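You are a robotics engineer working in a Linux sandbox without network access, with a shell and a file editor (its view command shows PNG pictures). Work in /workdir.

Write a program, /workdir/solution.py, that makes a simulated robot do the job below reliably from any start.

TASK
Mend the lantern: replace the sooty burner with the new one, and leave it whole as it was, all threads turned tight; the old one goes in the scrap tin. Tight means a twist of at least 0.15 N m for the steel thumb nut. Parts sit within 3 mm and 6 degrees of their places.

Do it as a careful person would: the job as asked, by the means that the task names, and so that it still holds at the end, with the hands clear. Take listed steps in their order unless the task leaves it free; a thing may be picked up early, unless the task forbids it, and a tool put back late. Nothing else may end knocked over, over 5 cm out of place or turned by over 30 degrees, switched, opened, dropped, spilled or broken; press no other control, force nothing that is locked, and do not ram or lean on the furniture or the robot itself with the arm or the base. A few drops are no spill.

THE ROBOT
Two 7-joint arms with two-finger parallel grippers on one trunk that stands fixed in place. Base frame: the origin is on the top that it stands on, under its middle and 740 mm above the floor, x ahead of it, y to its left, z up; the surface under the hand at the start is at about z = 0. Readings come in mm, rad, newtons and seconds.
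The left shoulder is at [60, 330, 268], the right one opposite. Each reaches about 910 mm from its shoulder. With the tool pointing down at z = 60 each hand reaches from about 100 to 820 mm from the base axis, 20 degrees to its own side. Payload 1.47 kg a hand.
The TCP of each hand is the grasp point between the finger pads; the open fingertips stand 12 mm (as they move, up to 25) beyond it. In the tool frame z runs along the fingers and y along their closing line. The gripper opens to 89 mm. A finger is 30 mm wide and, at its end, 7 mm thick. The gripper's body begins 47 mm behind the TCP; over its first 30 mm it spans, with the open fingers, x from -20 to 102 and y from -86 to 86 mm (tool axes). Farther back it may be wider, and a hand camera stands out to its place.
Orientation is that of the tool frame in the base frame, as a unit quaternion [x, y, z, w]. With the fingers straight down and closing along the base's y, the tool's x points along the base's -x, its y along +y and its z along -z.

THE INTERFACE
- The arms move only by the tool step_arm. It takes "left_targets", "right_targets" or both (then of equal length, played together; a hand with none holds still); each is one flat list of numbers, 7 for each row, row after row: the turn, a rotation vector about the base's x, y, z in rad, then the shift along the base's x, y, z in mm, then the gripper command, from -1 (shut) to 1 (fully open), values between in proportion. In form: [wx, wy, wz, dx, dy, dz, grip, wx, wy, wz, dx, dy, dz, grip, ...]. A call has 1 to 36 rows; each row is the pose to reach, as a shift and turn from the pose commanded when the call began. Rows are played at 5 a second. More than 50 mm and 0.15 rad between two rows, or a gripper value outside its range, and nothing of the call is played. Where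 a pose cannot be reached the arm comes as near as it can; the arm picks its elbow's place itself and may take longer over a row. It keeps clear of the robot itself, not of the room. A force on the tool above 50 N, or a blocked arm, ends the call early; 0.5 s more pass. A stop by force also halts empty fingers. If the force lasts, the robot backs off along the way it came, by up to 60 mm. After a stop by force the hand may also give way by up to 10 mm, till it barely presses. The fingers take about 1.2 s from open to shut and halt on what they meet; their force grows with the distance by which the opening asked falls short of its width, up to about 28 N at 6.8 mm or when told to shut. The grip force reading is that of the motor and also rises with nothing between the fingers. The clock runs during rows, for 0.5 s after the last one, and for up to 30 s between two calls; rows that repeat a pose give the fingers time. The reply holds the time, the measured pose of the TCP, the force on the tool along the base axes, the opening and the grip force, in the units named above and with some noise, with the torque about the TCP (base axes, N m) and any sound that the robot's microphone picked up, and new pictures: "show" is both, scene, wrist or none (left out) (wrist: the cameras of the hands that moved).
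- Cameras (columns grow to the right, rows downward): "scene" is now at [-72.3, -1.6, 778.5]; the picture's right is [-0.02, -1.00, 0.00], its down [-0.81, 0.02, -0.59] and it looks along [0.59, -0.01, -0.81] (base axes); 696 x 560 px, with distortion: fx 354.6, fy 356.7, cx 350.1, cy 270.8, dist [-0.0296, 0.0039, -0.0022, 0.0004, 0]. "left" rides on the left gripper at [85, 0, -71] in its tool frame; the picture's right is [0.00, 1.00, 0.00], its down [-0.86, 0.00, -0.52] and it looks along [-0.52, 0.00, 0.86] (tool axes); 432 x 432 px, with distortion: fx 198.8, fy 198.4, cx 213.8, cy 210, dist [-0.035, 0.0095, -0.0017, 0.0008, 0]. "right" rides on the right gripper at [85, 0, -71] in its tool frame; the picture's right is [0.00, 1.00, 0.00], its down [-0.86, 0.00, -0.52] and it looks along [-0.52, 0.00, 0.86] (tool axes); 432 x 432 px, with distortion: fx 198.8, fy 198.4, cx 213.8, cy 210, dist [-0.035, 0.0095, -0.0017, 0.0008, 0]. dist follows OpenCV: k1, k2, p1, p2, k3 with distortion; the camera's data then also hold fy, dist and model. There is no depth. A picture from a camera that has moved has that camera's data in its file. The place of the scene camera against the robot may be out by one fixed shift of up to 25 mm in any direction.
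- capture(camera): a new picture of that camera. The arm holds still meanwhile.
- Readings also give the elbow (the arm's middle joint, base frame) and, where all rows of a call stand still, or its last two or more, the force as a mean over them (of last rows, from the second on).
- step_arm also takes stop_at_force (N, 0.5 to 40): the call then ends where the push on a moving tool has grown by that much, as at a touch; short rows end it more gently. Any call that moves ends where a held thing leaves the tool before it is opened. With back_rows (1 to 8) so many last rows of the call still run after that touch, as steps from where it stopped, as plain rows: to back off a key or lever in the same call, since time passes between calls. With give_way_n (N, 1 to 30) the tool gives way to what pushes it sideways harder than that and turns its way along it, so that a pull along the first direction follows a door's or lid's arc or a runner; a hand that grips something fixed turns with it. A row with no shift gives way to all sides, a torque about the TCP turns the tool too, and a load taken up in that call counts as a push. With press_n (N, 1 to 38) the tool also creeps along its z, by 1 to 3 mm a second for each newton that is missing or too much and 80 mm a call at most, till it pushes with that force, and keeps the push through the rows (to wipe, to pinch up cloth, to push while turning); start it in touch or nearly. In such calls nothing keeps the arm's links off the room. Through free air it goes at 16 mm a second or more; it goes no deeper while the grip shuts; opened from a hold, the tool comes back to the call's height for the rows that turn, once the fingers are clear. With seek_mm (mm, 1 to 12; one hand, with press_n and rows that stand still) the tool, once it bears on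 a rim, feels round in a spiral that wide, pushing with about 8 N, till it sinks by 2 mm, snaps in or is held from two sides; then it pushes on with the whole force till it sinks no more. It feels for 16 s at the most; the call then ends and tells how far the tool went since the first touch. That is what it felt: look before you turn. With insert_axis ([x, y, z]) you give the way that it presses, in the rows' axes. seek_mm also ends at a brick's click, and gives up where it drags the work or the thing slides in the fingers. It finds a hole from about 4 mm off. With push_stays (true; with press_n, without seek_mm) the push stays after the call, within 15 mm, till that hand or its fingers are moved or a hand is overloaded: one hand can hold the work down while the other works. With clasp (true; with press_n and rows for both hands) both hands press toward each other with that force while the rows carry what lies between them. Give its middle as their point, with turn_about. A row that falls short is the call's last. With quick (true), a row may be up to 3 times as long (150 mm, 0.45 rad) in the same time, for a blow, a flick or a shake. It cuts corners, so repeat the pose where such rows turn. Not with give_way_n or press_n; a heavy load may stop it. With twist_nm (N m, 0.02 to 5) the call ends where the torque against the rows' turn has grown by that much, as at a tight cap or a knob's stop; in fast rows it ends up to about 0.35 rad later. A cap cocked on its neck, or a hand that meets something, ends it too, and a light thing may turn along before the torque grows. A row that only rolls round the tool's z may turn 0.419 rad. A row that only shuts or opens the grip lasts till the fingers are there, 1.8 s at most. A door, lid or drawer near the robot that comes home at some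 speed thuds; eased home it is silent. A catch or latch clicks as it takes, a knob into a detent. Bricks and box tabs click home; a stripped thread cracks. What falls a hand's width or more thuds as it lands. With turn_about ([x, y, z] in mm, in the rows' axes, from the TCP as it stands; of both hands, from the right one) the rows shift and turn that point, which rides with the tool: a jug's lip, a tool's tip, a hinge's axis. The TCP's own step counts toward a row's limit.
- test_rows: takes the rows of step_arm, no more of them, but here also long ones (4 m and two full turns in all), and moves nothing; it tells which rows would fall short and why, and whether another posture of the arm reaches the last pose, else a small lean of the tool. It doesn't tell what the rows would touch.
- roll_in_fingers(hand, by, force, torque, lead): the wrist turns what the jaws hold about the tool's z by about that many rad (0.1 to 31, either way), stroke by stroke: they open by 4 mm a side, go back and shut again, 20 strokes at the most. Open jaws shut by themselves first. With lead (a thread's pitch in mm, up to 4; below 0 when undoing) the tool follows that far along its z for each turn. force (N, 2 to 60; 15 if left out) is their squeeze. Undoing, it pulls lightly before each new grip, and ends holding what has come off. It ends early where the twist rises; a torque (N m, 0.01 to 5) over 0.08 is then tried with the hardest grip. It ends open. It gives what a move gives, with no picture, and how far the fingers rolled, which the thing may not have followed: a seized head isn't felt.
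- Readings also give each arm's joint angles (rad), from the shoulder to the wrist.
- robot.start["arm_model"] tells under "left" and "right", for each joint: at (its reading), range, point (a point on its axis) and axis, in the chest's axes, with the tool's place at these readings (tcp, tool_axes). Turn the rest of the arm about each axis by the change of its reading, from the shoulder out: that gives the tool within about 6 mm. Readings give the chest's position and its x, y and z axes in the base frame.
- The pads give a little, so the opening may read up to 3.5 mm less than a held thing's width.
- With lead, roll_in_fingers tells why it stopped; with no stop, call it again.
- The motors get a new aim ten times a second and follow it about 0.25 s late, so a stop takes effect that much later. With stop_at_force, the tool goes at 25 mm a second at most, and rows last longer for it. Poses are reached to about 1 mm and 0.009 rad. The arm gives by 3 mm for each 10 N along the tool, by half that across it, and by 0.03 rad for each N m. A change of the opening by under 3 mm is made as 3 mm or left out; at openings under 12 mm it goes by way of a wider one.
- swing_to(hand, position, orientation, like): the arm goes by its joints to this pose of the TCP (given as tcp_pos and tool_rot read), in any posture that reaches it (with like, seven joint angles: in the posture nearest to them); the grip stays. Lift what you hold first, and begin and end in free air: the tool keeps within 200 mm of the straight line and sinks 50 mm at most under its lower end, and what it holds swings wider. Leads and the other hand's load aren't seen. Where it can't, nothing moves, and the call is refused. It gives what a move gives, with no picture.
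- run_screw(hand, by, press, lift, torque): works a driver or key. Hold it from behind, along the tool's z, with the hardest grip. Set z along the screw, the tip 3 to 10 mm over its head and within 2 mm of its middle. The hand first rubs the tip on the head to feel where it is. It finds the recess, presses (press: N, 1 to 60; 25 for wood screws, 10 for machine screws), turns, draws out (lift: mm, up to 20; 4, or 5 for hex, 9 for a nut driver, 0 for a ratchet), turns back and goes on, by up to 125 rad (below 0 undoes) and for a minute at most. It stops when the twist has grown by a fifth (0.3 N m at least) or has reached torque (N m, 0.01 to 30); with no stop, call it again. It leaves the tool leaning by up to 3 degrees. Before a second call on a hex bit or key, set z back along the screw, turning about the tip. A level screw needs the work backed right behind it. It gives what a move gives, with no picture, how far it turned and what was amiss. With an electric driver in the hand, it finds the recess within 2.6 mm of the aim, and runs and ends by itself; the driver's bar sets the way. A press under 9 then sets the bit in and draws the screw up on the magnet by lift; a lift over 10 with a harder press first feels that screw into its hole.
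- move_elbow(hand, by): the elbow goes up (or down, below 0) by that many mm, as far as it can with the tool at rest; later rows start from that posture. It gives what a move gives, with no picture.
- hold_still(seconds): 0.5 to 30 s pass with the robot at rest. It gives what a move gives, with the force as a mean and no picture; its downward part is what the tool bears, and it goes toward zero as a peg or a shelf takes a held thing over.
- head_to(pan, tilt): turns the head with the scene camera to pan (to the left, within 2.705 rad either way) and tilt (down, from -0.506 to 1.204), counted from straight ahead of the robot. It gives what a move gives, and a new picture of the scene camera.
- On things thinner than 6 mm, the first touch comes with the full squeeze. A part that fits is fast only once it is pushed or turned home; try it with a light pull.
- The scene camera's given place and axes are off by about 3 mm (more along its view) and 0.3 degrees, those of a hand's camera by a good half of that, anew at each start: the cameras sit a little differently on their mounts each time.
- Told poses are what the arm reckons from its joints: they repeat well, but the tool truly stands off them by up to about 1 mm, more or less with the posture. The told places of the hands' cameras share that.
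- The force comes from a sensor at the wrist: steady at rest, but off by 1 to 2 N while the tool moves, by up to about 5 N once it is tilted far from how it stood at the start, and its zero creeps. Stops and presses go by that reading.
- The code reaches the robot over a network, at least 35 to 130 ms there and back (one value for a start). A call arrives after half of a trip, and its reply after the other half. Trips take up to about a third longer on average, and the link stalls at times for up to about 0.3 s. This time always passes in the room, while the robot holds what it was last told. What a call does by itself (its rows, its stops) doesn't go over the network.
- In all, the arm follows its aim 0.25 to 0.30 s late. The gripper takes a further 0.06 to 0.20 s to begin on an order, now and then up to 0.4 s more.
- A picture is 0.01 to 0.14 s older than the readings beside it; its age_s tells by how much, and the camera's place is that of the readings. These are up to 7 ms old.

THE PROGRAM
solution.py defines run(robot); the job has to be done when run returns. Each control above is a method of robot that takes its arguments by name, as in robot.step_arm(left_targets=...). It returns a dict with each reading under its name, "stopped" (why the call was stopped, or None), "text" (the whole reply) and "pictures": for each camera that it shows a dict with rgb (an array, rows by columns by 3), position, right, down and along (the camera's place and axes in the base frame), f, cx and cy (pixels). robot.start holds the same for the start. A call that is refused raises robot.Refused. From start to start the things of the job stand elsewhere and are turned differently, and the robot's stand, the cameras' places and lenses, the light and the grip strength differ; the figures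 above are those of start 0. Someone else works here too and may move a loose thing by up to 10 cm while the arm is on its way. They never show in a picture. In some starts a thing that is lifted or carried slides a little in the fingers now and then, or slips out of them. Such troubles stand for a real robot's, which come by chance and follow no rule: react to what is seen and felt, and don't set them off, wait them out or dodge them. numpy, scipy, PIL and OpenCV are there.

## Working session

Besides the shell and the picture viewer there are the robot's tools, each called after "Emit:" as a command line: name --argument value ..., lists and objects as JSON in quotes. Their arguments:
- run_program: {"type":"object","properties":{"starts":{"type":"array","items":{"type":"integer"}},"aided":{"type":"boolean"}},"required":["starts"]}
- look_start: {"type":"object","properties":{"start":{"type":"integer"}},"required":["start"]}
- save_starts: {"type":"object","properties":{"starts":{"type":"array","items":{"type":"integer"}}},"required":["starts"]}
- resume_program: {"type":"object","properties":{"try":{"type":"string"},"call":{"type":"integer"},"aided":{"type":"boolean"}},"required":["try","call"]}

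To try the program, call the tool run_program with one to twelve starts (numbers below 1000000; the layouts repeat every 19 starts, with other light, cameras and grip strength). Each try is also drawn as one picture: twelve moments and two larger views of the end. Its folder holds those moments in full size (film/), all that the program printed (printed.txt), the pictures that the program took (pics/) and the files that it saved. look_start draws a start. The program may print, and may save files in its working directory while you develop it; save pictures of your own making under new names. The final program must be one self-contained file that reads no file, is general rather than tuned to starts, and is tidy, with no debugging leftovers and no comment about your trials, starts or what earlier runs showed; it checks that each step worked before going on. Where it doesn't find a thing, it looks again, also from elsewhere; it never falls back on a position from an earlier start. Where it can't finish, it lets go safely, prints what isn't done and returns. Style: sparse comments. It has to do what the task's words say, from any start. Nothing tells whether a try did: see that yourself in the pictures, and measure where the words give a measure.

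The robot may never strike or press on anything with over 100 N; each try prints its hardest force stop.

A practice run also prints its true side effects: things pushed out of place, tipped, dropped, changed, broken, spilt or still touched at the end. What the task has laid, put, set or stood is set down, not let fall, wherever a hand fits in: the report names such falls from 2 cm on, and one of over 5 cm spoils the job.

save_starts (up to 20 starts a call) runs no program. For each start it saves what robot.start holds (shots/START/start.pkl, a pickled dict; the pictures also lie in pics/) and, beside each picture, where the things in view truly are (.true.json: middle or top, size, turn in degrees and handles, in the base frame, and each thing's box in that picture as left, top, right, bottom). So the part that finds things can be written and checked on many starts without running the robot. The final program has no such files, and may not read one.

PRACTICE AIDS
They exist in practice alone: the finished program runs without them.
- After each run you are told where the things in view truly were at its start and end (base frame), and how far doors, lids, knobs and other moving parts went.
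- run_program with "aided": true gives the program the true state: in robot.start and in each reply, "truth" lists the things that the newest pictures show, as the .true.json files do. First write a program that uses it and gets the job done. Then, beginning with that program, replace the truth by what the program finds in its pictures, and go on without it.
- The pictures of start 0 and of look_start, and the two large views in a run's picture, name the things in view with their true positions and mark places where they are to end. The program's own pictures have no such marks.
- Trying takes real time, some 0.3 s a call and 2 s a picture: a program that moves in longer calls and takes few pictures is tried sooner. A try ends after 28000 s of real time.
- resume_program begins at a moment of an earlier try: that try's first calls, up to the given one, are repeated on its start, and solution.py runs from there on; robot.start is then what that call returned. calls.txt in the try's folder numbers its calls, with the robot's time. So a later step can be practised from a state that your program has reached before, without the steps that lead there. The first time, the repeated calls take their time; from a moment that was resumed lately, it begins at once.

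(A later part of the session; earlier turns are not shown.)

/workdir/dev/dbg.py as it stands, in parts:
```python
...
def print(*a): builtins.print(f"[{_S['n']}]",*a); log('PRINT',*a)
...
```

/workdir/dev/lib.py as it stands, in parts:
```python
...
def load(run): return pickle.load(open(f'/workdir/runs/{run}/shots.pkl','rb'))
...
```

View /workdir/runs/039_start418/film.png

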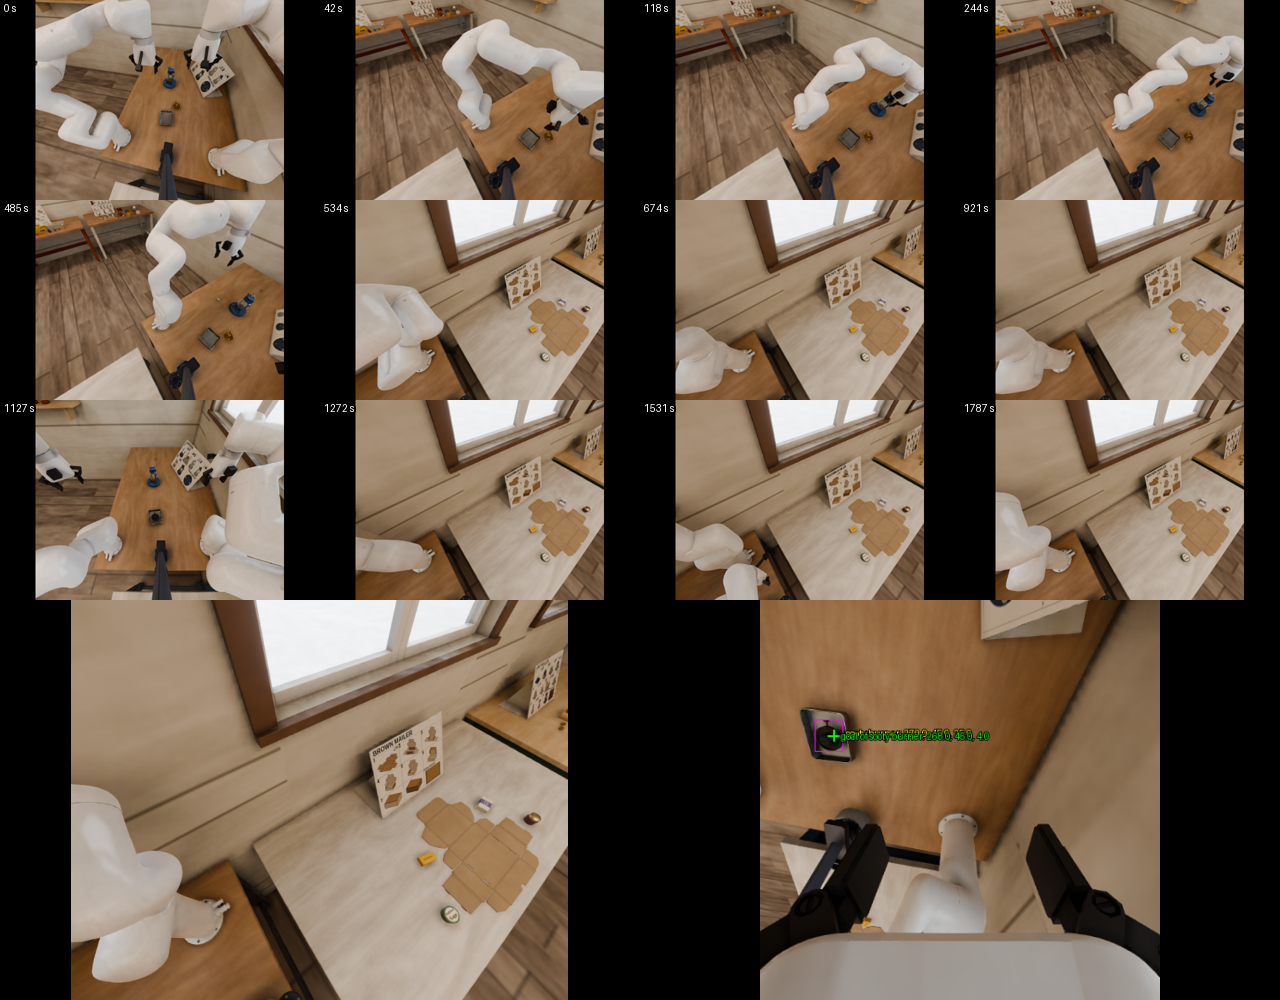

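```bash
cd /workdir && python - <<'E'
import glob,json,os
for f in sorted(glob.glob('runs/039_start418/pics/*.json')):
    j=json.load(open(f)); 
    if 'scene' not in f: print(os.path.basename(f)[:-5],[round(v) for v in j['position']],end=' | ')
E
echo; cat dev/sh.py; awk '{print $1,$2,$4}' runs/039_start418/calls.txt | awk '{if($3!=p)printf "%s:%s@%d ",$1,substr($3,1,4),$2; p=$3}' | cut -c1-5000
```

```text
000_left [261, 183, 472] | 000_right [298, -79, 503] | 018_left [702, 37, 361] | 023_left [438, -77, 360] | 027_left [323, -12, 360] | 031_left [704, 42, 333] | 035_left [680, 130, 333] | 039_left [616, 18, 333] | 044_left [677, 89, 326] | 116_left [627, 132, 262] | 142_left [615, 310, 136] | 148_left [614, 312, 149] | 153_left [767, 142, 326] | 215_left [715, 183, 263] | 235_left [757, 101, 332] | 239_left [692, 36, 332] | 243_left [767, 144, 326] | 254_left [748, 132, 332] | 257_left [692, 34, 332] | 260_left [686, 113, 360] | 263_left [680, 92, 360] | 268_left [638, -38, 137] | 277_left [278, 57, 138] | 281_left [257, 36, 138] | 286_left [282, 37, 137] | 297_left [627, -37, 360] | 300_left [652, 51, 361] | 303_left [539, -13, 361] | 306_left [641, -3, 361] | 309_left [553, -27, 360] | 313_left [618, 86, 360] | 319_left [533, -243, 360] | 324_right [526, -262, 360] | 329_left [585, 398, 360] | 332_left [553, 278, 361] | 335_left [497, 375, 361] | 339_left [568, 92, 137] | 343_left [574, 113, 137] | 349_left [722, 115, 338] | 359_left [525, 201, 178] | 365_left [524, 202, 190] | 371_left [732, 73, 282] | 383_left [605, -87, 213] | 389_left [606, -86, 225] | 394_left [732, 64, 315] | 405_left [224, -32, 191] | 412_left [224, -32, 172] | 416_left [372, -106, 168] | 426_left [732, 65, 316] | 430_left [732, 67, 170] | 436_left [731, 67, 316] | 440_left [606, -87, 224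] | 452_left [686, 156, 272] | 456_left [734, 73, 238] | 462_left [733, 74, 282] | 467_left [526, 201, 191] | 478_left [722, 116, 338] | 481_left [722, 116, 307] | 487_left [721, 116, 338] | 492_left [616, 310, 148] | 504_left [650, 193, 361] | 507_left [674, 104, 361] | 510_left [585, 80, 361] | 513_left [542, 252, 138] | 516_left [453, 228, 137] | 519_left [518, 341, 138] | 522_left [429, 316, 138] | 526_left [430, 346, 148] | 536_left [625, 130, 326] | 540_left [625, 131, 272] | 609_left [645, 122, 326] | 614_left [618, 155, 360] | 617_left [642, 66, 361] | 620_left [554, 42, 360] | 624_left [276, 57, 138] | 628_left [256, 37, 137] | 632_left [281, 36, 137] | 644_left [641, -8, 361] | 647_left [554, -32, 360] | 650_left [618, 81, 360] | 656_left [534, -243, 360] | 661_right [527, -262, 360] | 669_left [658, -14, 137] | 676_left [41, -175, 361] | 679_left [55, -191, 360] | 703_left [-72, -103, 137] | 
# sh.py run size n1 n2 ... : montage of recorded shots -> a.png
import sys,pickle,cv2,numpy as np
d=pickle.load(open(f'/workdir/runs/{sys.argv[1]}/rec.pkl','rb')); S={s['n']:s for s in d['shots']}; z=int(sys.argv[2]); ims=[]
for n in map(int,sys.argv[3:]):
    im=cv2.resize(np.asarray(S[n]['pic']['rgb'])[...,::-1].astype(np.uint8),(z,z),interpolation=cv2.INTER_AREA); cv2.putText(im,str(n),(3,15),0,.5,(0,255,255)); ims.append(im)
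k=min(len(ims),max(1600//z,1)); ims+=[ims[0]*0]*(-len(ims)%k)
cv2.imwrite('/workdir/dev/a.png',np.vstack([np.hstack(ims[i:i+k]) for i in range(0,len(ims),k)]))
1:head@2 6:swin@12 10:head@22 13:swin@29 15:step@32 16:capt@32 17:swin@36 19:step@39 20:capt@39 21:swin@41 22:step@42 23:capt@42 24:swin@49 25:step@50 26:capt@50 27:swin@53 28:step@54 29:capt@54 30:swin@59 31:step@60 32:capt@60 33:swin@65 34:step@65 36:capt@67 37:step@69 45:hold@85 46:step@88 93:capt@185 94:step@188 112:swin@228 114:step@231 115:capt@231 116:step@233 121:capt@240 122:swin@244 124:step@246 125:capt@246 126:step@247 134:hold@263 135:step@265 180:capt@364 181:step@367 196:swin@401 197:step@402 199:capt@404 200:swin@407 201:step@407 202:capt@407 203:swin@411 204:step@412 206:capt@414 207:step@415 213:swin@426 214:step@427 216:capt@429 217:swin@433 218:step@434 219:capt@434 220:swin@436 221:step@437 222:capt@437 223:swin@439 224:step@440 225:capt@440 226:swin@451 228:step@456 229:capt@456 230:swin@460 236:step@495 237:capt@495 238:swin@500 240:step@502 241:capt@502 242:swin@505 244:step@511 245:capt@511 246:swin@522 248:head@527 253:swin@536 255:step@538 256:capt@538 257:swin@541 258:step@542 259:capt@542 260:swin@546 261:step@547 262:capt@547 263:swin@552 264:step@553 265:capt@553 266:swin@556 267:step@557 268:capt@557 269:swin@561 270:step@562 271:capt@562 272:swin@566 276:step@578 277:capt@578 278:swin@580 281:step@584 282:capt@584 283:swin@603 285:step@610 286:capt@610 287:swin@614 288:step@615 289:capt@615 290:swin@621 291:step@621 292:capt@621 293:swin@626 295:step@628 296:capt@628 297:swin@631 299:step@635 300:capt@635 301:swin@639 303:step@643 305:capt@645 306:step@646 312:swin@659 314:step@661 315:capt@661 316:step@663 321:capt@669 322:swin@673 324:step@675 326:capt@677 327:step@678 334:swin@693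 337:step@698 338:capt@698 339:step@700 344:capt@706 345:swin@708 346:step@710 348:capt@711 349:step@712 356:swin@732 358:step@735 359:capt@735 360:step@736 366:capt@745 367:swin@747 368:step@749 369:capt@749 370:step@750 376:swin@762 378:step@765 379:capt@765 380:step@766 383:capt@771 384:step@772 389:capt@782 390:swin@784 391:step@785 393:capt@786 394:step@787 400:swin@799 403:step@802 404:capt@802 405:step@803 408:capt@808 409:step@808 414:capt@815 415:swin@818 417:step@821 419:capt@823 420:step@824 426:swin@837 428:step@839 429:capt@839 430:step@840 432:capt@842 433:step@843 438:capt@852 439:swin@855 441:step@858 443:capt@859 444:step@860 450:swin@872 452:step@874 454:capt@876 455:swin@879 456:step@880 457:capt@880 458:swin@883 459:step@884 460:capt@884 461:swin@886 462:step@887 463:capt@887 464:swin@890 465:step@891 466:capt@891 467:swin@895 468:step@896 469:capt@896 470:swin@899 471:step@900 472:capt@900 473:swin@903 474:step@904 476:capt@905 477:step@906 483:swin@918 485:step@920 486:capt@920 487:step@921 489:capt@924 490:step@925 545:hold@1063 546:step@1065 556:capt@1075 557:swin@1078 558:step@1079 560:capt@1080 561:swin@1083 562:step@1084 563:capt@1084 564:swin@1087 565:step@1087 566:capt@1087 567:swin@1091 569:step@1094 570:capt@1094 571:swin@1099 573:step@1101 574:capt@1101 575:swin@1109 577:step@1111 578:capt@1111 579:swin@1115 582:head@1123 587:swin@1133 589:step@1137 590:capt@1137 591:swin@1139 592:step@1140 593:capt@1140 594:swin@1145 595:step@1146 596:capt@1146 597:swin@1150 601:step@1161 602:capt@1161 603:swin@1164 606:step@1168 607:capt@1168 608:swin@1186 613:step@1220 614:capt@1220 615:swin@1225 620:step@1235 621:capt@1235 622:swin@1239 623:step@1240 624:capt@1240 625:swin@1244 646:step@1315 647:capt@1315 648:swin@1332 
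```

```bash
cd /workdir && cat > dev/pm.py <<'E'
# pm.py run size n1 n2 ... : montage of pics -> a.png
import sys,glob,cv2,numpy as np
z=int(sys.argv[2]); ims=[]
for n in map(int,sys.argv[3:]):
    im=cv2.resize(cv2.imread(glob.glob(f'/workdir/runs/{sys.argv[1]}/pics/{n:03d}_*.png')[0]),(z,z),interpolation=cv2.INTER_AREA); cv2.putText(im,str(n),(3,15),0,.5,(0,255,255)); ims.append(im)
k=min(len(ims),max(1600//z,1)); ims+=[ims[0]*0]*(-len(ims)%k)
cv2.imwrite('/workdir/dev/a.png',np.vstack([np.hstack(ims[i:i+k]) for i in range(0,len(ims),k)]))
E
python dev/pm.py 039_start418 400 215 235 243 263 268 339 343 492 504 507 513 526 609 614 669 703
```

```text
(no output)
```

View /workdir/dev/a.png

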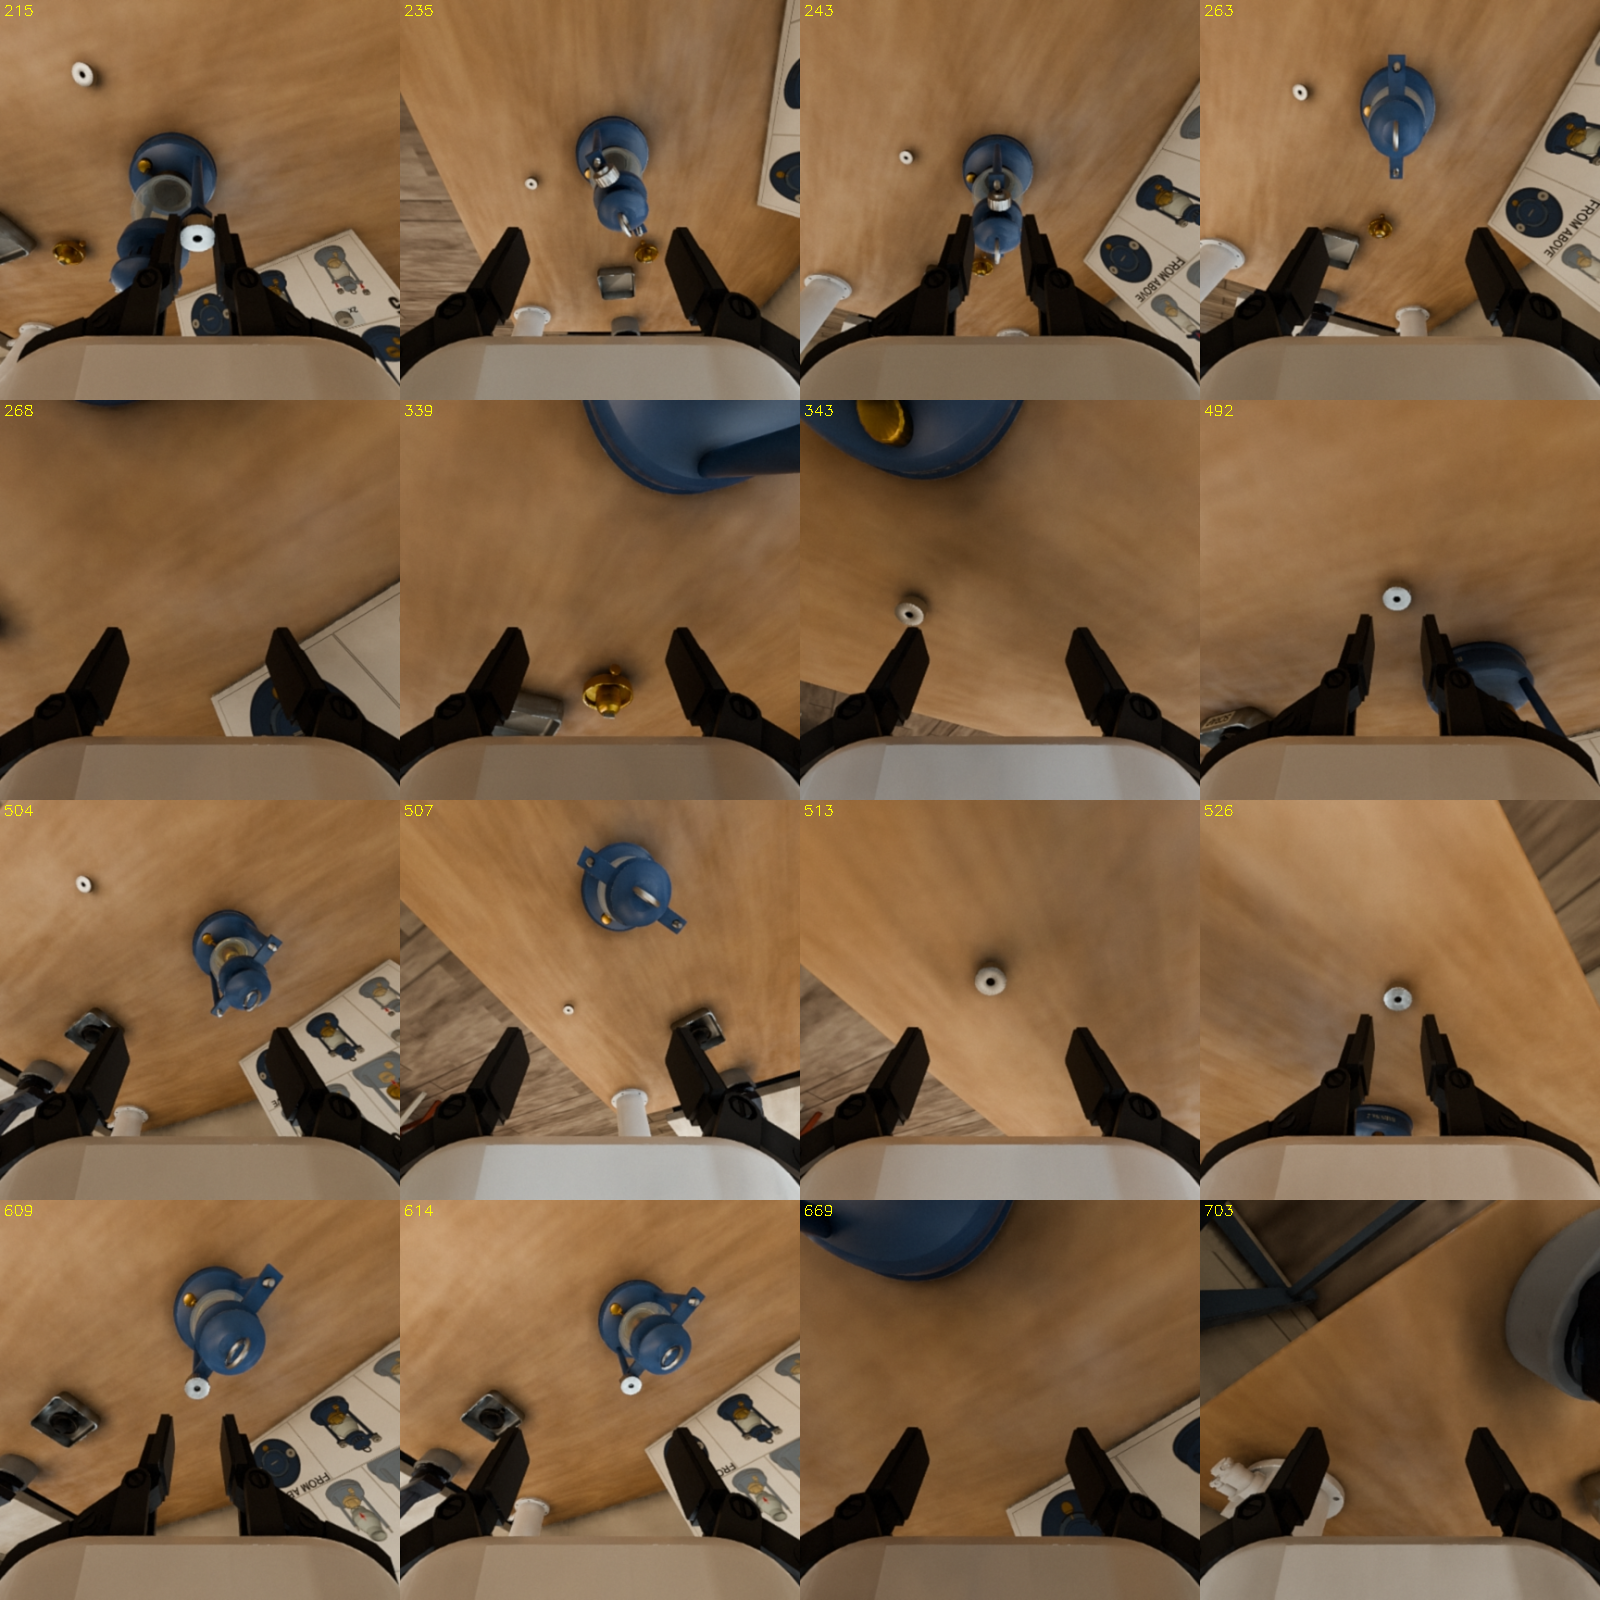

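```bash
cd /workdir; md5sum solution.py /tmp/final_039.py; ls; wc -l src/*; diff -rq src /tmp/src_039; ls runs 2>/dev/null | tail -5
```

```text
78472f7d2b3794632a8bd4a3533b20a3  solution.py
78472f7d2b3794632a8bd4a3533b20a3  /tmp/final_039.py
dev
pics
runs
shots
solution.py
src
start0
   195 src/10_shapes.py
   118 src/15_arms.py
   238 src/20_sight.py
   117 src/30_room.py
   153 src/40_things.py
   105 src/50_hands.py
   188 src/55_eyes.py
   394 src/60_planner.py
   396 src/70_handling.py
   189 src/80_job.py
  2093 total
039_start422
039_start423
039_start424
039_start425
039_start426
```

```bash
cd /workdir; cat src/70_handling.py
```

```text
# ---------------------------------------------------------------- handling

LEAD = 0.25                 # a nut's travel in one stroke
NUT_OPENING = 28.5
TIGHT, TIGHT_ENOUGH = 0.21, 0.175
MISSES = np.array(list(product(np.arange(-4, 4.1, 0.25), repeat=2)))


class Handler:
    def __init__(self, robot, table):
        self.arms = {side: Arm(robot, side) for side in HANDS}
        self.table = table
        self.eyes, self.planner = Eyes(robot, self.arms, table), Planner(self.arms, table)
        self.close_in = None        # while a hand is among the things: its arm, its opening and the poses of its way
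        self.vain_searches = 0

    # -- getting about

    def travel(self, arm, goal):
        route = self.planner.route(arm.side, goal)
        for via in route or ():
            self.planner.trail.append((arm, arm.joints))
            count = int(np.ceil((abs(via - arm.joints) / (0.9, 1, 1, 1.2, 1, 1, 9)).max()))
            stages = np.linspace(arm.joints, via, count + 1)
            for before, joints in zip(stages, stages[1:]):
                failure = arm.swing(joints)
                if failure == "refused":
                    failure = arm.swing((before + joints) / 2) or arm.swing(joints)
                if failure and failure != "refused":
                    self.planner.bumps[arm.side] = np.vstack([self.planner.bumps[arm.side], arm.joints])
                    arm.swing(before)
                if failure:
                    return False
        return route is not None

    def park(self, arm, busy, elsewhere=False):
        rests = self.planner.rests(arm.side, busy)
        return any(abs(joints - arm.joints).max() < 0.1 or self.travel(arm, joints)
                   for joints in rests[abs(rests - arm.joints)[:, 0] >= 0.5 * elsewhere][:3])

    def untangle(self, arm, busy):
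        """Park the arm. For as long as the other one bars its way, both go back the way that they came."""
        trail = self.planner.trail[-10:]
        while not self.park(arm, busy) and trail:
            mover, joints = trail.pop()
            if self.planner.clearance(mover.side, joints, mover.ends, [mover.load], swing=True, alone=False)[0] > 0:
                self.travel(mover, joints)

    def clear_the_view(self):
        points = [(500, 0, 0), *[thing.place[:3, 3] for thing in self.table.things]]
        sight_lines = balls(*[(point, (-70, 0, 780), 40) for point in points]) - (0, 0, 0, 130)
        for arm in self.arms.values():
            self.park(arm, sight_lines)

    def go(self, way, end=0, later=()):
        """Bring the hand to one end of its way, with the other arm clear of it."""
        arm, other = self.arms[way.side], self.arms[OTHER[way.side]]
        at_work = body(way.side, way.joints).reshape(-1, 4)
        ahead = body(way.side, [*np.linspace(arm.joints, way.joints[end], 6), *way.joints, *later]).reshape(-1, 4)
        for attempt in range(4):
            if attempt == 2:
                self.untangle(other, at_work)
            elif attempt:
                self.park(other, np.vstack([at_work, self.planner.swept(way.side, way.joints[end])]), attempt > 2)
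            elif apart(other.balls[sum(BALL_LINK < 2):], ahead).min() < 60:
                self.park(other, ahead)
            if apart(other.balls, at_work).min() > 5 and self.travel(arm, way.joints[end]):
                arm.glide(way.poses[end])
                return arm
        self.planner.dead_ends.append((way.side, way.poses[end]))
        raise Trouble(f"there is no free way for the {way.side} arm")

    def back_off(self):
        """Leave the things by the way that the hand came, with its load if it has one."""
        if self.close_in:
            (arm, opening, poses), self.close_in = self.close_in, None
            if not arm.load:
                arm.set_opening(opening)
            first, *others = poses[2:] if arm.load else poses[:1]
            rise = max((first - arm.aim)[2, 3], 0)
            clear = raised(arm.aim, rise) if arm.load else backed(arm.aim, -rise / arm.aim[2, 2])
            if gap(clear, arm.aim) > 25:
                arm.glide(between(arm.aim, clear, 20 / gap(clear, arm.aim)), 4 if arm.load else 7)
            for goal in (clear, *[T for T in others if T[2, 3] > clear[2, 3] - 2]):
                arm.glide(goal, 15, rest=1)

    # -- looking

    def look(self, arm, thing):
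        view = self.eyes.hand_view(arm)
        if arm.load:
            self.eyes.check_grip(arm, view)
        if thing and thing.seated:
            self.eyes.confirm(self.table.lantern, [view])
        if thing:
            self.eyes.confirm(thing, [view])
        return view

    def views_of(self, point, height, sides=HANDS):
        """Yield (arm, view) of a point from one side after another."""
        yaws = []
        for way in self.planner.viewpoints(point, height):
            yaw = yaw_of(way.poses[0])
            if way.side in sides and all(abs(wrap(yaw - used)) > 1.4 for used in yaws):
                yaws.append(yaw)
                try:
                    arm = self.go(way)
                except Trouble:
                    continue
                if not arm.load:
                    arm.set_opening(WIDE)
                yield arm, self.eyes.hand_view(arm)

    def views_around(self, point, height, count=3, sides=HANDS):
        return [view for _, view in islice(self.views_of(point, height, sides), count)]

    def likely_points(self, thing):
        last = thing.place[:2, 3]
        yield last
        self.clear_the_view()
        yield from self.eyes.patches(thing, self.eyes.head_views(), (150, 0), 1000)
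        yield from (point for point in last + 280 * circle(6) if on_grid(self.table.room.margin, point) > 0)

    def is_back_in_seat(self, part):
        lantern = self.table.lantern
        *aside, above = (part.place - lantern.place @ part.seat)[:3, 3]
        if norm(aside) > 60 or above < -5:
            return False
        views = self.views_around((lantern.place @ part.seat)[:2, 3], 262)
        self.eyes.confirm(lantern, views)
        return self.eyes.find_seated(part, views)

    def lies_at(self, part, point, far_views, in_tin=False):
        views = self.views_around(point, part.bulk[:, 2:].sum(1).max() + 45, 4)
        views += far_views if len(views) < 2 else []
        return len(views) > 1 and self.eyes.find_fallen(part, views, point, in_tin)

    def locate(self, thing):
        if thing.toppled and self.is_back_in_seat(thing):
            return
        tried, tin = [], [(self.table.tin.place[:2, 3], True)] if thing.rests and not self.table.tin.lost else []
        for point in self.likely_points(thing):
            views = []
            for _, view in islice(self.views_of(point, 290), 3):
                views.append(view)
                if self.eyes.find(thing, views, point):
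                    return
            patches = self.eyes.patches(thing, views, point, 450)[:2] if views and thing.rests else []
            for spot, in_tin in sorted([*product(patches, [False]), *tin], key=lambda pair: norm(pair[0] - point) > 90):
                if all(norm(spot - other) > 30 for other in tried):
                    tried.append(spot)
                    if self.lies_at(thing, spot, views, in_tin):
                        return
        thing.missed.clear()
        self.vain_searches += 1
        raise Trouble(f"the {thing.name} is not to be found")

    def calibrate(self, arm):
        views = self.views_around(self.table.lantern.place[:2, 3], 262, 3, [arm.side])
        if views:
            self.eyes.confirm(self.table.lantern, views)
            self.eyes.calibrate_hand(views)
        arm.calibrated = True

    # -- taking and putting

    def reach(self, thing, way, later=()):
        """Bring the open fingers round the thing, as it is seen on arriving. Returns the arm and its way's poses."""
        expected = thing.place
        arm = self.go(way, 0, later)
        arm.set_opening(way.hold.opening)
        if not thing.toppled:
            self.look(arm, thing)
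        if self.table.home is None:
            self.table.home = self.table.lantern.place
        poses = thing.place @ inverse(expected) @ way.poses
        self.close_in = arm, way.hold.opening, poses
        arm.glide(poses[0])
        if not arm.glide(backed(poses[0], -gap(poses[0], poses[1])), 5, stop_at_force=4):
            thing.miss()
            raise Trouble(f"the fingers met something on their way to the {thing.name}")
        return arm, poses

    @staticmethod
    def pinch(arm, thing, hold):
        arm.set_opening(SHUT)
        if abs(arm.width - hold.width) > hold.doubt:
            thing.miss()
            raise Trouble(f"the fingers did not close on the {thing.name}")

    def take(self, thing, way, later):
        arm, _ = self.reach(thing, way, later)
        if thing.seated and thing.shape is NUT:
            # A nut that has merely fallen onto its thread locks when it is turned back.
            if not thing.fast:
                self.screw_on(arm, thing)
            self.unscrew(arm, thing)
        self.lift(arm, thing, way.hold)

    def lift(self, arm, thing, hold):
        self.pinch(arm, thing, hold)
        arm.load, arm.hold, arm.grip = thing, hold, inverse(thing.place) @ arm.tool
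        thing.seated, thing.fast, thing.missed = False, False, []
        arm.ease(raised(arm.aim, max(thing.depth + 4, 8)), 2)
        self.back_off()

    def put(self, way, goal, holder):
        """Set the load down on the table, or into the holder: the lantern or the tin."""
        expected = holder.place if holder else np.eye(4)
        arm = self.go(way, -1)
        thing = arm.load
        self.look(arm, holder)
        shift = holder.place @ inverse(expected) if holder else np.eye(4)
        goal, poses = shift @ goal, shift @ way.poses
        self.close_in = arm, way.hold.opening, poses
        for above in poses[:1:-1]:
            if above[2, 3] - poses[1][2, 3] > LIFT + 5:
                arm.glide(above @ inverse(poses[1]) @ goal @ arm.grip, 15)
        if holder is self.table.lantern:
            goal = raised(goal, THREAD * (thing.shape is NUT))
            self.insert(arm, inverse(holder.place) @ goal)
        else:
            self.lower(arm, goal)
        thing.place = standing(*thing.place[:2, 3], goal[2, 3], yaw_of(thing.place))
        arm.load, thing.seated = None, holder is self.table.lantern
        if thing.seated and thing.shape is NUT:
            self.screw_on(arm, thing)
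        thing.fast, thing.lost = thing.seated, thing.toppled
        self.back_off()
        if thing.lost:
            self.locate(thing)
        else:
            self.look(arm, thing)

    def lower(self, arm, goal):
        thing, tool = arm.load, goal @ arm.grip
        early = not arm.glide(raised(tool, 8), 5, stop_at_force=4) and gap(thing.place, goal) > 14
        if early and not thing.toppled:
            self.planner.taken.append(goal[:2, 3])
            raise Trouble(f"the {thing.name} met something")
        if early or arm.glide(raised(tool, -8), 1.5, stop_at_force=2):
            self.let_go(arm)
            raise Trouble(f"the {thing.name} has shifted in the fingers")

    def sweep(self, thing):
        way = not thing.seated and self.planner.sweep(thing)
        if not way:
            thing.miss()
            raise Trouble(f"neither hand can get at the {thing.name}")
        arm, poses = self.reach(thing, way)
        thing.drop()
        thing.place = poses[3] @ inverse(poses[1]) @ thing.place
        arm.ease(poses[3])
        self.back_off()
        self.locate(thing)

    def let_go(self, arm):
        """Lower the load onto whatever is under it."""
        thing, above = arm.load, arm.aim
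        arm.glide(raised(above, -above[2, 3]), 5, stop_at_force=2)
        arm.load = None
        thing.drop()
        arm.set_opening(arm.hold.opening)
        arm.glide(raised(above, 20), 7)

    def insert(self, arm, seat):
        """Lower the load into its seat. Where it meets the rim, lift it and try the next likeliest point."""
        thing, lantern = arm.load, self.table.lantern
        chance = (1 + (norm(MISSES) / 1.4) ** 2) ** -2
        fits = 1 / (1 + (cdist(MISSES, MISSES) / thing.play) ** 4)
        rim, force = thing.depth, 2 if thing.shape is NUT else 3
        arm.ease(raised(lantern.place @ seat @ arm.grip, thing.depth + 5))
        for _ in range(20):
            self.look(arm, lantern)
            goal = lantern.place @ seat
            tool = pose((*MISSES[np.argmax(fits @ chance)], 0)) @ goal @ arm.grip
            if thing is self.table.new:
                # The burner keeps the turn that was seen from higher up, where its knob showed better.
                tool = spun(tool, yaw_of(arm.aim) - yaw_of(tool))
            arm.glide(raised(tool, thing.depth + 3.5), 2)
            # A first push may end at a mere graze on the rim.
            for _ in range(2):
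                if arm.glide(raised(tool, -5), thing.play, stop_at_force=force):
                    raise Trouble(f"the {thing.name} missed its seat")
                *miss, height = (thing.place - goal)[:3, 3]
                if height < np.clip(rim - thing.depth + 1.2, 2.6, thing.depth - 2):
                    return
            rim = max(rim, height)
            chance *= 1 - 0.88 / (1 + (norm(MISSES - miss) / thing.play) ** 6)
            arm.glide(raised(arm.aim, max(thing.depth - height, 0) + 3.5), 2, rest=1)
        arm.calibrated = False
        raise Trouble(f"the {thing.name} does not go into its seat")

    def haul(self, goal):
        """Carry the whole lantern by its cap, just clear of the table."""
        lantern, way = self.table.lantern, self.planner.haul(goal)
        if not way:
            raise Trouble("there is no free way for the lantern")
        arm, poses = self.reach(lantern, way)
        self.pinch(arm, lantern, way.hold)
        grip = inverse(lantern.place) @ arm.tool
        try:
            arm.glide(poses[2], 3)
            for tool in way.poses[3:-2]:
                arm.glide(tool, 12, 0.06)
        finally:
            self.table.set_lantern(standing(*(arm.tool @ inverse(grip))[:2, 3], 0, yaw_of(arm.tool @ inverse(grip))))
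            lantern.lost = True
            if arm.width > way.hold.width - 5:
                arm.glide(raised(lantern.place @ grip, 12), 5)
                arm.glide(raised(lantern.place @ grip, -3), 1.5, stop_at_force=6)
        self.back_off()
        self.look(arm, lantern)

    # -- the thumb nuts

    def stroke_ends(self, arm):
        """The tool's poses at the ends of the quarter turn that the hood leaves room for, the clockwise one last."""
        middle = spun(arm.aim, -wrap(2 * (yaw_of(arm.aim) - yaw_of(self.table.lantern.place))) / 2)
        return [downward(*middle[:2, 3], 0, yaw_of(middle) + half) for half in (STROKE / 2, -STROKE / 2)]

    def regrip(self, arm, nut, tool):
        rows = [(T, NUT_OPENING) for T in (arm.aim, *arm.line(tool, turn=0.4))]
        arm.play([*rows, (tool, SHUT)])
        self.pinch(arm, nut, nut.hold)

    def unscrew(self, arm, nut):
        """Turn the nut until a light pull lifts it off its stud."""
        end, start = self.stroke_ends(arm)
        for stroke in range(40):
            height = nut.place[2, 3] + 30
            self.regrip(arm, nut, raised(start, height))
            if not arm.glide(raised(end, height + 0.75), turn=0.4 if stroke else 0.06, twist_nm=0.1) and not stroke:
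                self.wrench(arm, nut, raised(start, height), 1)
            nut.fast, rise = False, min(nut.place[2, 3] - nut.seat[2, 3] + LEAD, THREAD)
            nut.place = raised(nut.place, nut.seat[2, 3] + rise - nut.place[2, 3])
            if stroke == 19:
                # Seen as it will be seen when it goes back on, the nut shows where to aim for the stud.
                self.look(arm, nut)
                nut.seat[:2, 3] = (inverse(self.table.lantern.place) @ nut.place)[:2, 3]
            if rise == THREAD and arm.glide(raised(arm.aim, 7), 1, stop_at_force=2):
                nut.place = standing(*(arm.tool[:3, 3] - 30.3 * UP), yaw_of(nut.place))
                return
            self.pinch(arm, nut, nut.hold)
        raise Trouble(f"the {nut.name} does not come off")

    def screw_on(self, arm, nut):
        start, end = self.stroke_ends(arm)
        for _ in range(40):
            height = nut.place[2, 3] + 30
            rise = nut.place[2, 3] - nut.seat[2, 3]
            self.regrip(arm, nut, raised(start, height))
            free = arm.glide(raised(end, height - 0.75), turn=0.4 if rise > 0.6 else 0.06, twist_nm=0.08)
            nut.place = raised(nut.place, -min(LEAD, rise))
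            if not free and self.wrench(arm, nut, raised(start, height), -1) > TIGHT_ENOUGH:
                nut.fast = rise < 2
                break
        if not nut.fast:
            self.unscrew(arm, nut)
            self.lift(arm, nut, nut.hold)
            raise Trouble(f"the {nut.name} did not come tight on the hood")
        nut.place = raised(nut.place, nut.seat[2, 3] - nut.place[2, 3])

    def fasten(self, nut):
        """Screw on a nut that is on its stud already."""
        ways = self.planner.picks(nut)
        if not ways:
            raise Trouble(f"neither hand can get at the {nut.name}")
        arm, _ = self.reach(nut, min(ways, key=lambda way: way.cost + self.planner.effort(way)))
        self.screw_on(arm, nut)
        self.back_off()

    def wrench(self, arm, nut, start, sense):
        """Turn the nut hard by its flats, pressing the lantern down so that it stays.

        Returns the twist that was reached at least twice.
        """
        widths = {}
        for angle in (30 * DEG, 15 * DEG, 0):
            self.regrip(arm, nut, spun(start, sense * angle))
            widths[angle] = arm.width
        arm.set_opening(NUT_OPENING)
        unloaded, twists, press = arm.rest(), [0.0], 0.0
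        self.regrip(arm, nut, raised(spun(start, sense * min(widths, key=widths.get)), 0.5))
        arm.glide(raised(arm.aim, -1))
        for step in range(8):
            sink = min(0.6 * (int(press < 4) - int(press > 7)), arm.aim[2, 3] - start[2, 3] + 3.2)
            arm.glide(raised(spun(arm.aim, sense * 3 * DEG), -sink))
            press, twist = arm.strain - unloaded
            twists.append(-sense * twist)
            wanted = TIGHT_ENOUGH if twists[-1] < twists[-2] else TIGHT
            if sorted(twists)[-2] > wanted if sense < 0 else step > 2 and max(twists[-2:]) < 0.06:
                break
        return sorted(twists)[-2]
```

```bash
cd /workdir; cat src/55_eyes.py
```

```text
# ---------------------------------------------------------------- looking

class Eyes:
    PANS = (2.2, 1.1, 0.0, -1.1, -2.2)

    def __init__(self, robot, arms, table):
        self.robot, self.arms, self.table = robot, arms, table
        self.head, self.head_shift = Mount(5, 0.005), np.zeros(3)

    def head_views(self, pans=PANS):
        views = [View(self.robot.head_to(pan=pan, tilt=0.95)["pictures"]["scene"], self.head) for pan in pans]
        for view in views:
            view.told[:3, 3] += self.head_shift
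            view.blank(np.vstack([TRUNK[:-3], *[arm.balls for arm in self.arms.values()]]))
        return views

    def hand_view(self, arm, reply=None):
        view = View((reply or self.robot.capture(camera=arm.side))["pictures"][arm.side], arm.mount)
        view.screens = [(fingers(arm.width), view.told @ inverse(CAMERA))]
        view.blank(np.vstack([TRUNK, arm.balls[:sum(BALL_LINK < 6)], self.arms[OTHER[arm.side]].balls]))
        return view

    def start_view(self, arm):
        """The first picture of a hand's camera, whose mount is fitted to the fingers in it."""
        bare = View(self.robot.start["pictures"][arm.side], arm.mount)
        if refine(OPEN_FINGERS, bare.told @ inverse(CAMERA), [bare], [0] * 6, (7, 5, 3, 2, 1.5, 1.5), True)[1] < 0.6:
            arm.mount = Mount(1.5, 0.003)
        return self.hand_view(arm, self.robot.start)

    def calibrate_hand(self, views):
        """Fit the turn of a hand's camera to views of the lantern from several sides."""
        lantern = self.table.lantern
        shape, views = self.shape_of(lantern, firm=True), self.among(lantern, views)
        self.settle(lantern, refine(shape, lantern.place, views, calibrate=True)[0])

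    def calibrate_head(self, views):
        """Shift the head's views so that they show the lantern where a hand's camera found it."""
        lantern, rows, misses = self.table.lantern, [0.4 * np.eye(3)], [np.zeros(3)]
        shape = self.shape_of(lantern)
        for view in views:
            outline = Outline(shape, lantern.place, view)
            if outline.weights.sum() > 0.7 * outline.whole + 5:
                ray = (lantern.place - view.camera)[:3, 3]
                rows.append(np.c_[np.eye(2), -ray[:2] / ray[2]])
                misses.append((lantern.place - search(shape, lantern.place, [view], 44, 2)[0])[:2, 3])
        shift = np.linalg.lstsq(np.vstack(rows), np.concatenate(misses), rcond=None)[0]
        self.head_shift += shift
        for view in views:
            view.told[:3, 3] += shift

    def shape_of(self, thing, firm=False):
        """The lantern comes with its parts. These have play, so in its firm shape they only hide it."""
        if thing is not self.table.lantern:
            return thing.shape
        bare = not (self.table.old.seated or self.table.new.seated)
        return BASE + COLLAR * bare + [solid.looking(None) if firm or part.shape is GLOBE else solid
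                                       for part in self.table.seated
                                       for solid in placed(part.shape, inverse(thing.place) @ part.place)]

    def others(self, thing):
        own = self.table.assembly if thing is self.table.lantern else [thing]
        return [other for other in self.table.things if other not in own and not other.lost]

    def among(self, thing, views):
        screens = [(other.shape, other.place) for other in self.others(thing)]
        return [view.behind(screens) for view in views]

    @staticmethod
    def is_good(thing, quality):
        return quality > (0.42 if thing.toppled or thing.colour in ("glass", "soot") else 0.5)

    def settle(self, thing, place):
        thing.lost, thing.toppled = False, tilt_of(place) > 15 * DEG
        if thing is self.table.lantern:
            self.table.set_lantern(place)
        # The hood looks the same from both sides: of its two poses, the one nearer to the last is taken.
        if thing is self.table.hood and place[:3, 0] @ thing.place[:3, 0] < 0:
            place = place @ standing(0, 0, 0, np.pi)
        thing.place = place

    def fit(self, thing, place, views, may_turn=True):
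        shift, turn = (1, 0.02) if thing.seated else (50, 0.04)
        turn *= may_turn and (thing.toppled or not thing.round)
        level = pose(place[:3, 3])
        shape = placed(self.shape_of(thing, firm=True), inverse(level) @ place)
        found, quality = refine(shape, level, views, (shift, shift, 0, 0, 0, turn))
        return found @ inverse(level) @ place, quality

    def confirm(self, thing, views):
        """Fit the thing close to where it is thought to be; if it isn't there, it counts as lost."""
        place, views, loads = thing.place, self.among(thing, views), [arm.load for arm in self.arms.values()]
        if not thing.seated:
            yaws = (0,) if thing.round or any(loads) else np.arange(-15, 16, 3) * DEG
            place = search(self.shape_of(thing), place, views, 7.5, 1.5, yaws)[0]
        # In the hand, the hood hides one of the two studs that tell how the lantern is turned.
        place, quality = self.fit(thing, place, views, may_turn=self.table.hood not in loads)
        if self.is_good(thing, quality):
            self.settle(thing, place)
        elif not thing.seated:
            thing.miss(touched=False)
            self.find(thing, views, thing.place[:2, 3])
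            raise Trouble(f"the {thing.name} is not where it was")

    def patches(self, thing, views, near, span):
        """Likely points for the thing, by its colour, outside what other things cover."""
        screens = [other.wrapped(5) for other in self.others(thing)]
        plan = Plan([view.behind(screens) for view in views], np.clip(thing.bulk[:, 2].mean(), 8, 20), near)
        where = norm(GRID - near) < span
        if self.table.room:
            where &= (self.table.room.margin > 0) & (self.table.room.free > 0)
        nearness = 0.4 + 0.6 / (1 + (norm(GRID - thing.place[:2, 3]) / 200) ** 2) if thing.toppled else 1
        return plan.patches(thing.colour, thing.radius, where * nearness)

    def find(self, thing, views, near):
        """Look for the thing standing anywhere around a point."""
        if thing.toppled:
            return False
        shape, fits = self.shape_of(thing), []
        points, views = self.patches(thing, views, near, 260), self.among(thing, views)
        for point in points:
            place = search(shape, standing(*point, 0, yaw_of(thing.place)), views, 30, 2)[0]
            if not thing.round:
                place = search(shape, place, views, 9, 3, np.arange(0, 360, 6) * DEG)[0]
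                place = search(shape, place, views, 3, 1.5, np.arange(-6, 7, 2) * DEG)[0]
            place, quality = self.fit(thing, place, views)
            outlines = [Outline(shape, place, view) for view in views]
            fits.append((place, quality * max(outline.weights.sum() / (outline.whole + 1e-6) for outline in outlines)))
        place, quality = max(fits, key=lambda fit: fit[1], default=(None, 0))
        if self.is_good(thing, quality):
            self.settle(thing, self.facing(place, views) if thing is self.table.lantern else place)
        return not thing.lost

    def find_fallen(self, thing, views, near, in_tin=False):
        """Tell from close views which way up the thing lies: the way whose outline explains the most edges."""
        views, step, fits = self.among(thing, views), thing.radius / 12 + 0.5, []
        span = max(8 * step, (60 - thing.radius) * in_tin)
        taken = np.vstack([NO_BALLS, *[part.balls_at(part.place)[0] for part in self.others(thing) if part.rests]])
        for tilt, spin in thing.rests:
            rest = pose(turn=(tilt * DEG, 0, 0)) @ standing(0, 0, 0, spin * DEG) @ pose(-thing.bulk[0, :3])
            rest, plain = thing.grounded(rest), thing.round and tilt % 180 == 0
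            shape, rocking = placed(thing.shape, rest), 0.04 * bool(tilt)
            for yaws in [(0,)] if plain else np.arange(0, 360, 7.5).reshape(4, -1) * DEG:
                place = search(shape, standing(*near, TIN_FLOOR * in_tin), views, span, step, yaws)[0]
                place, quality = refine(shape, place, views, (9, 9, 10 * rocking, rocking, rocking, 0.2 * (not plain)))
                seen = sum(Outline(shape, place, view).weights.sum() for view in views)
                quality *= apart(thing.balls_at(place @ rest), taken).min() > -0.8 * thing.radius
                fits.append(((quality - 0.3) * seen, quality, place @ rest))
        _, quality, place = max(fits, key=lambda fit: fit[0])
        if self.is_good(thing, quality - 0.08 * (thing.misses_at(place) + in_tin)):
            self.settle(thing, place)
        return not thing.lost

    def find_seated(self, thing, views):
        """Look whether a dropped part has fallen into its seat, or onto the rim of it."""
        seat = raised(self.table.lantern.place @ thing.seat, THREAD * (thing.shape is NUT))
        views, yaws = self.among(thing, views), (0,) if thing.round else np.arange(0, 360, 4) * DEG
        places = [search(thing.shape, raised(seat, rise), views, span, 1.5, yaws)[0]
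                  for rise, span in ((0, 1.5), (thing.depth, thing.radius / 5))]
        place, quality = max((self.fit(thing, place, views) for place in places), key=lambda fit: fit[1])
        thing.seated = self.is_good(thing, quality + 0.05 - 0.2 * thing.misses_at(place))
        if thing.seated:
            self.settle(thing, place)
        return thing.seated

    def facing(self, place, views):
        """Of the lantern's two poses half a turn apart, the one with the brass filler cap where it is seen."""
        shape, tally = self.shape_of(self.table.lantern), 0.0
        tops = np.array([(x, side * y, 42.5) for side in (-1, 1) for x in (-3, 3) for y in (42, 48)])
        for view in views:
            pixels = view.project(apply(place, tops))
            shown = sample(view.clear, pixels) * ~hidden(shape, apply(inverse(place), view.camera[:3, 3]), tops)
            tally -= (shown * sample(view.tones, pixels)[:, 1]) @ np.sign(tops[:, 1])
        return place if tally > 0 else spun(place, np.pi)

    def check_grip(self, arm, view):
        """See how the load sits in the fingers, in which it may have slid."""
        thing, pinch = arm.load, arm.tool @ pose((0, 0, 19))
        held = inverse(pinch) @ thing.place
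        shape, spin = placed(thing.shape, held), 0 if thing.round else 0.08
        found, quality = refine(shape, pinch, [view], (1.5, 0.5, 0, 0, 0, spin), (5, 4, 3, 2, 1.5))
        slid, slid_quality = refine(shape, pinch, [view], (0.5, 0.5, 4, 0, 0.05, spin), (8, 6, 4, 3, 2, 1.5))
        if (pinch - slid)[2, 3] > 1.5 and slid_quality > quality - 0.02 or slid_quality > quality + 0.1:
            found, quality = slid, slid_quality
        if self.is_good(thing, quality):
            thing.place = found @ held
            arm.grip = inverse(thing.place) @ arm.tool
```

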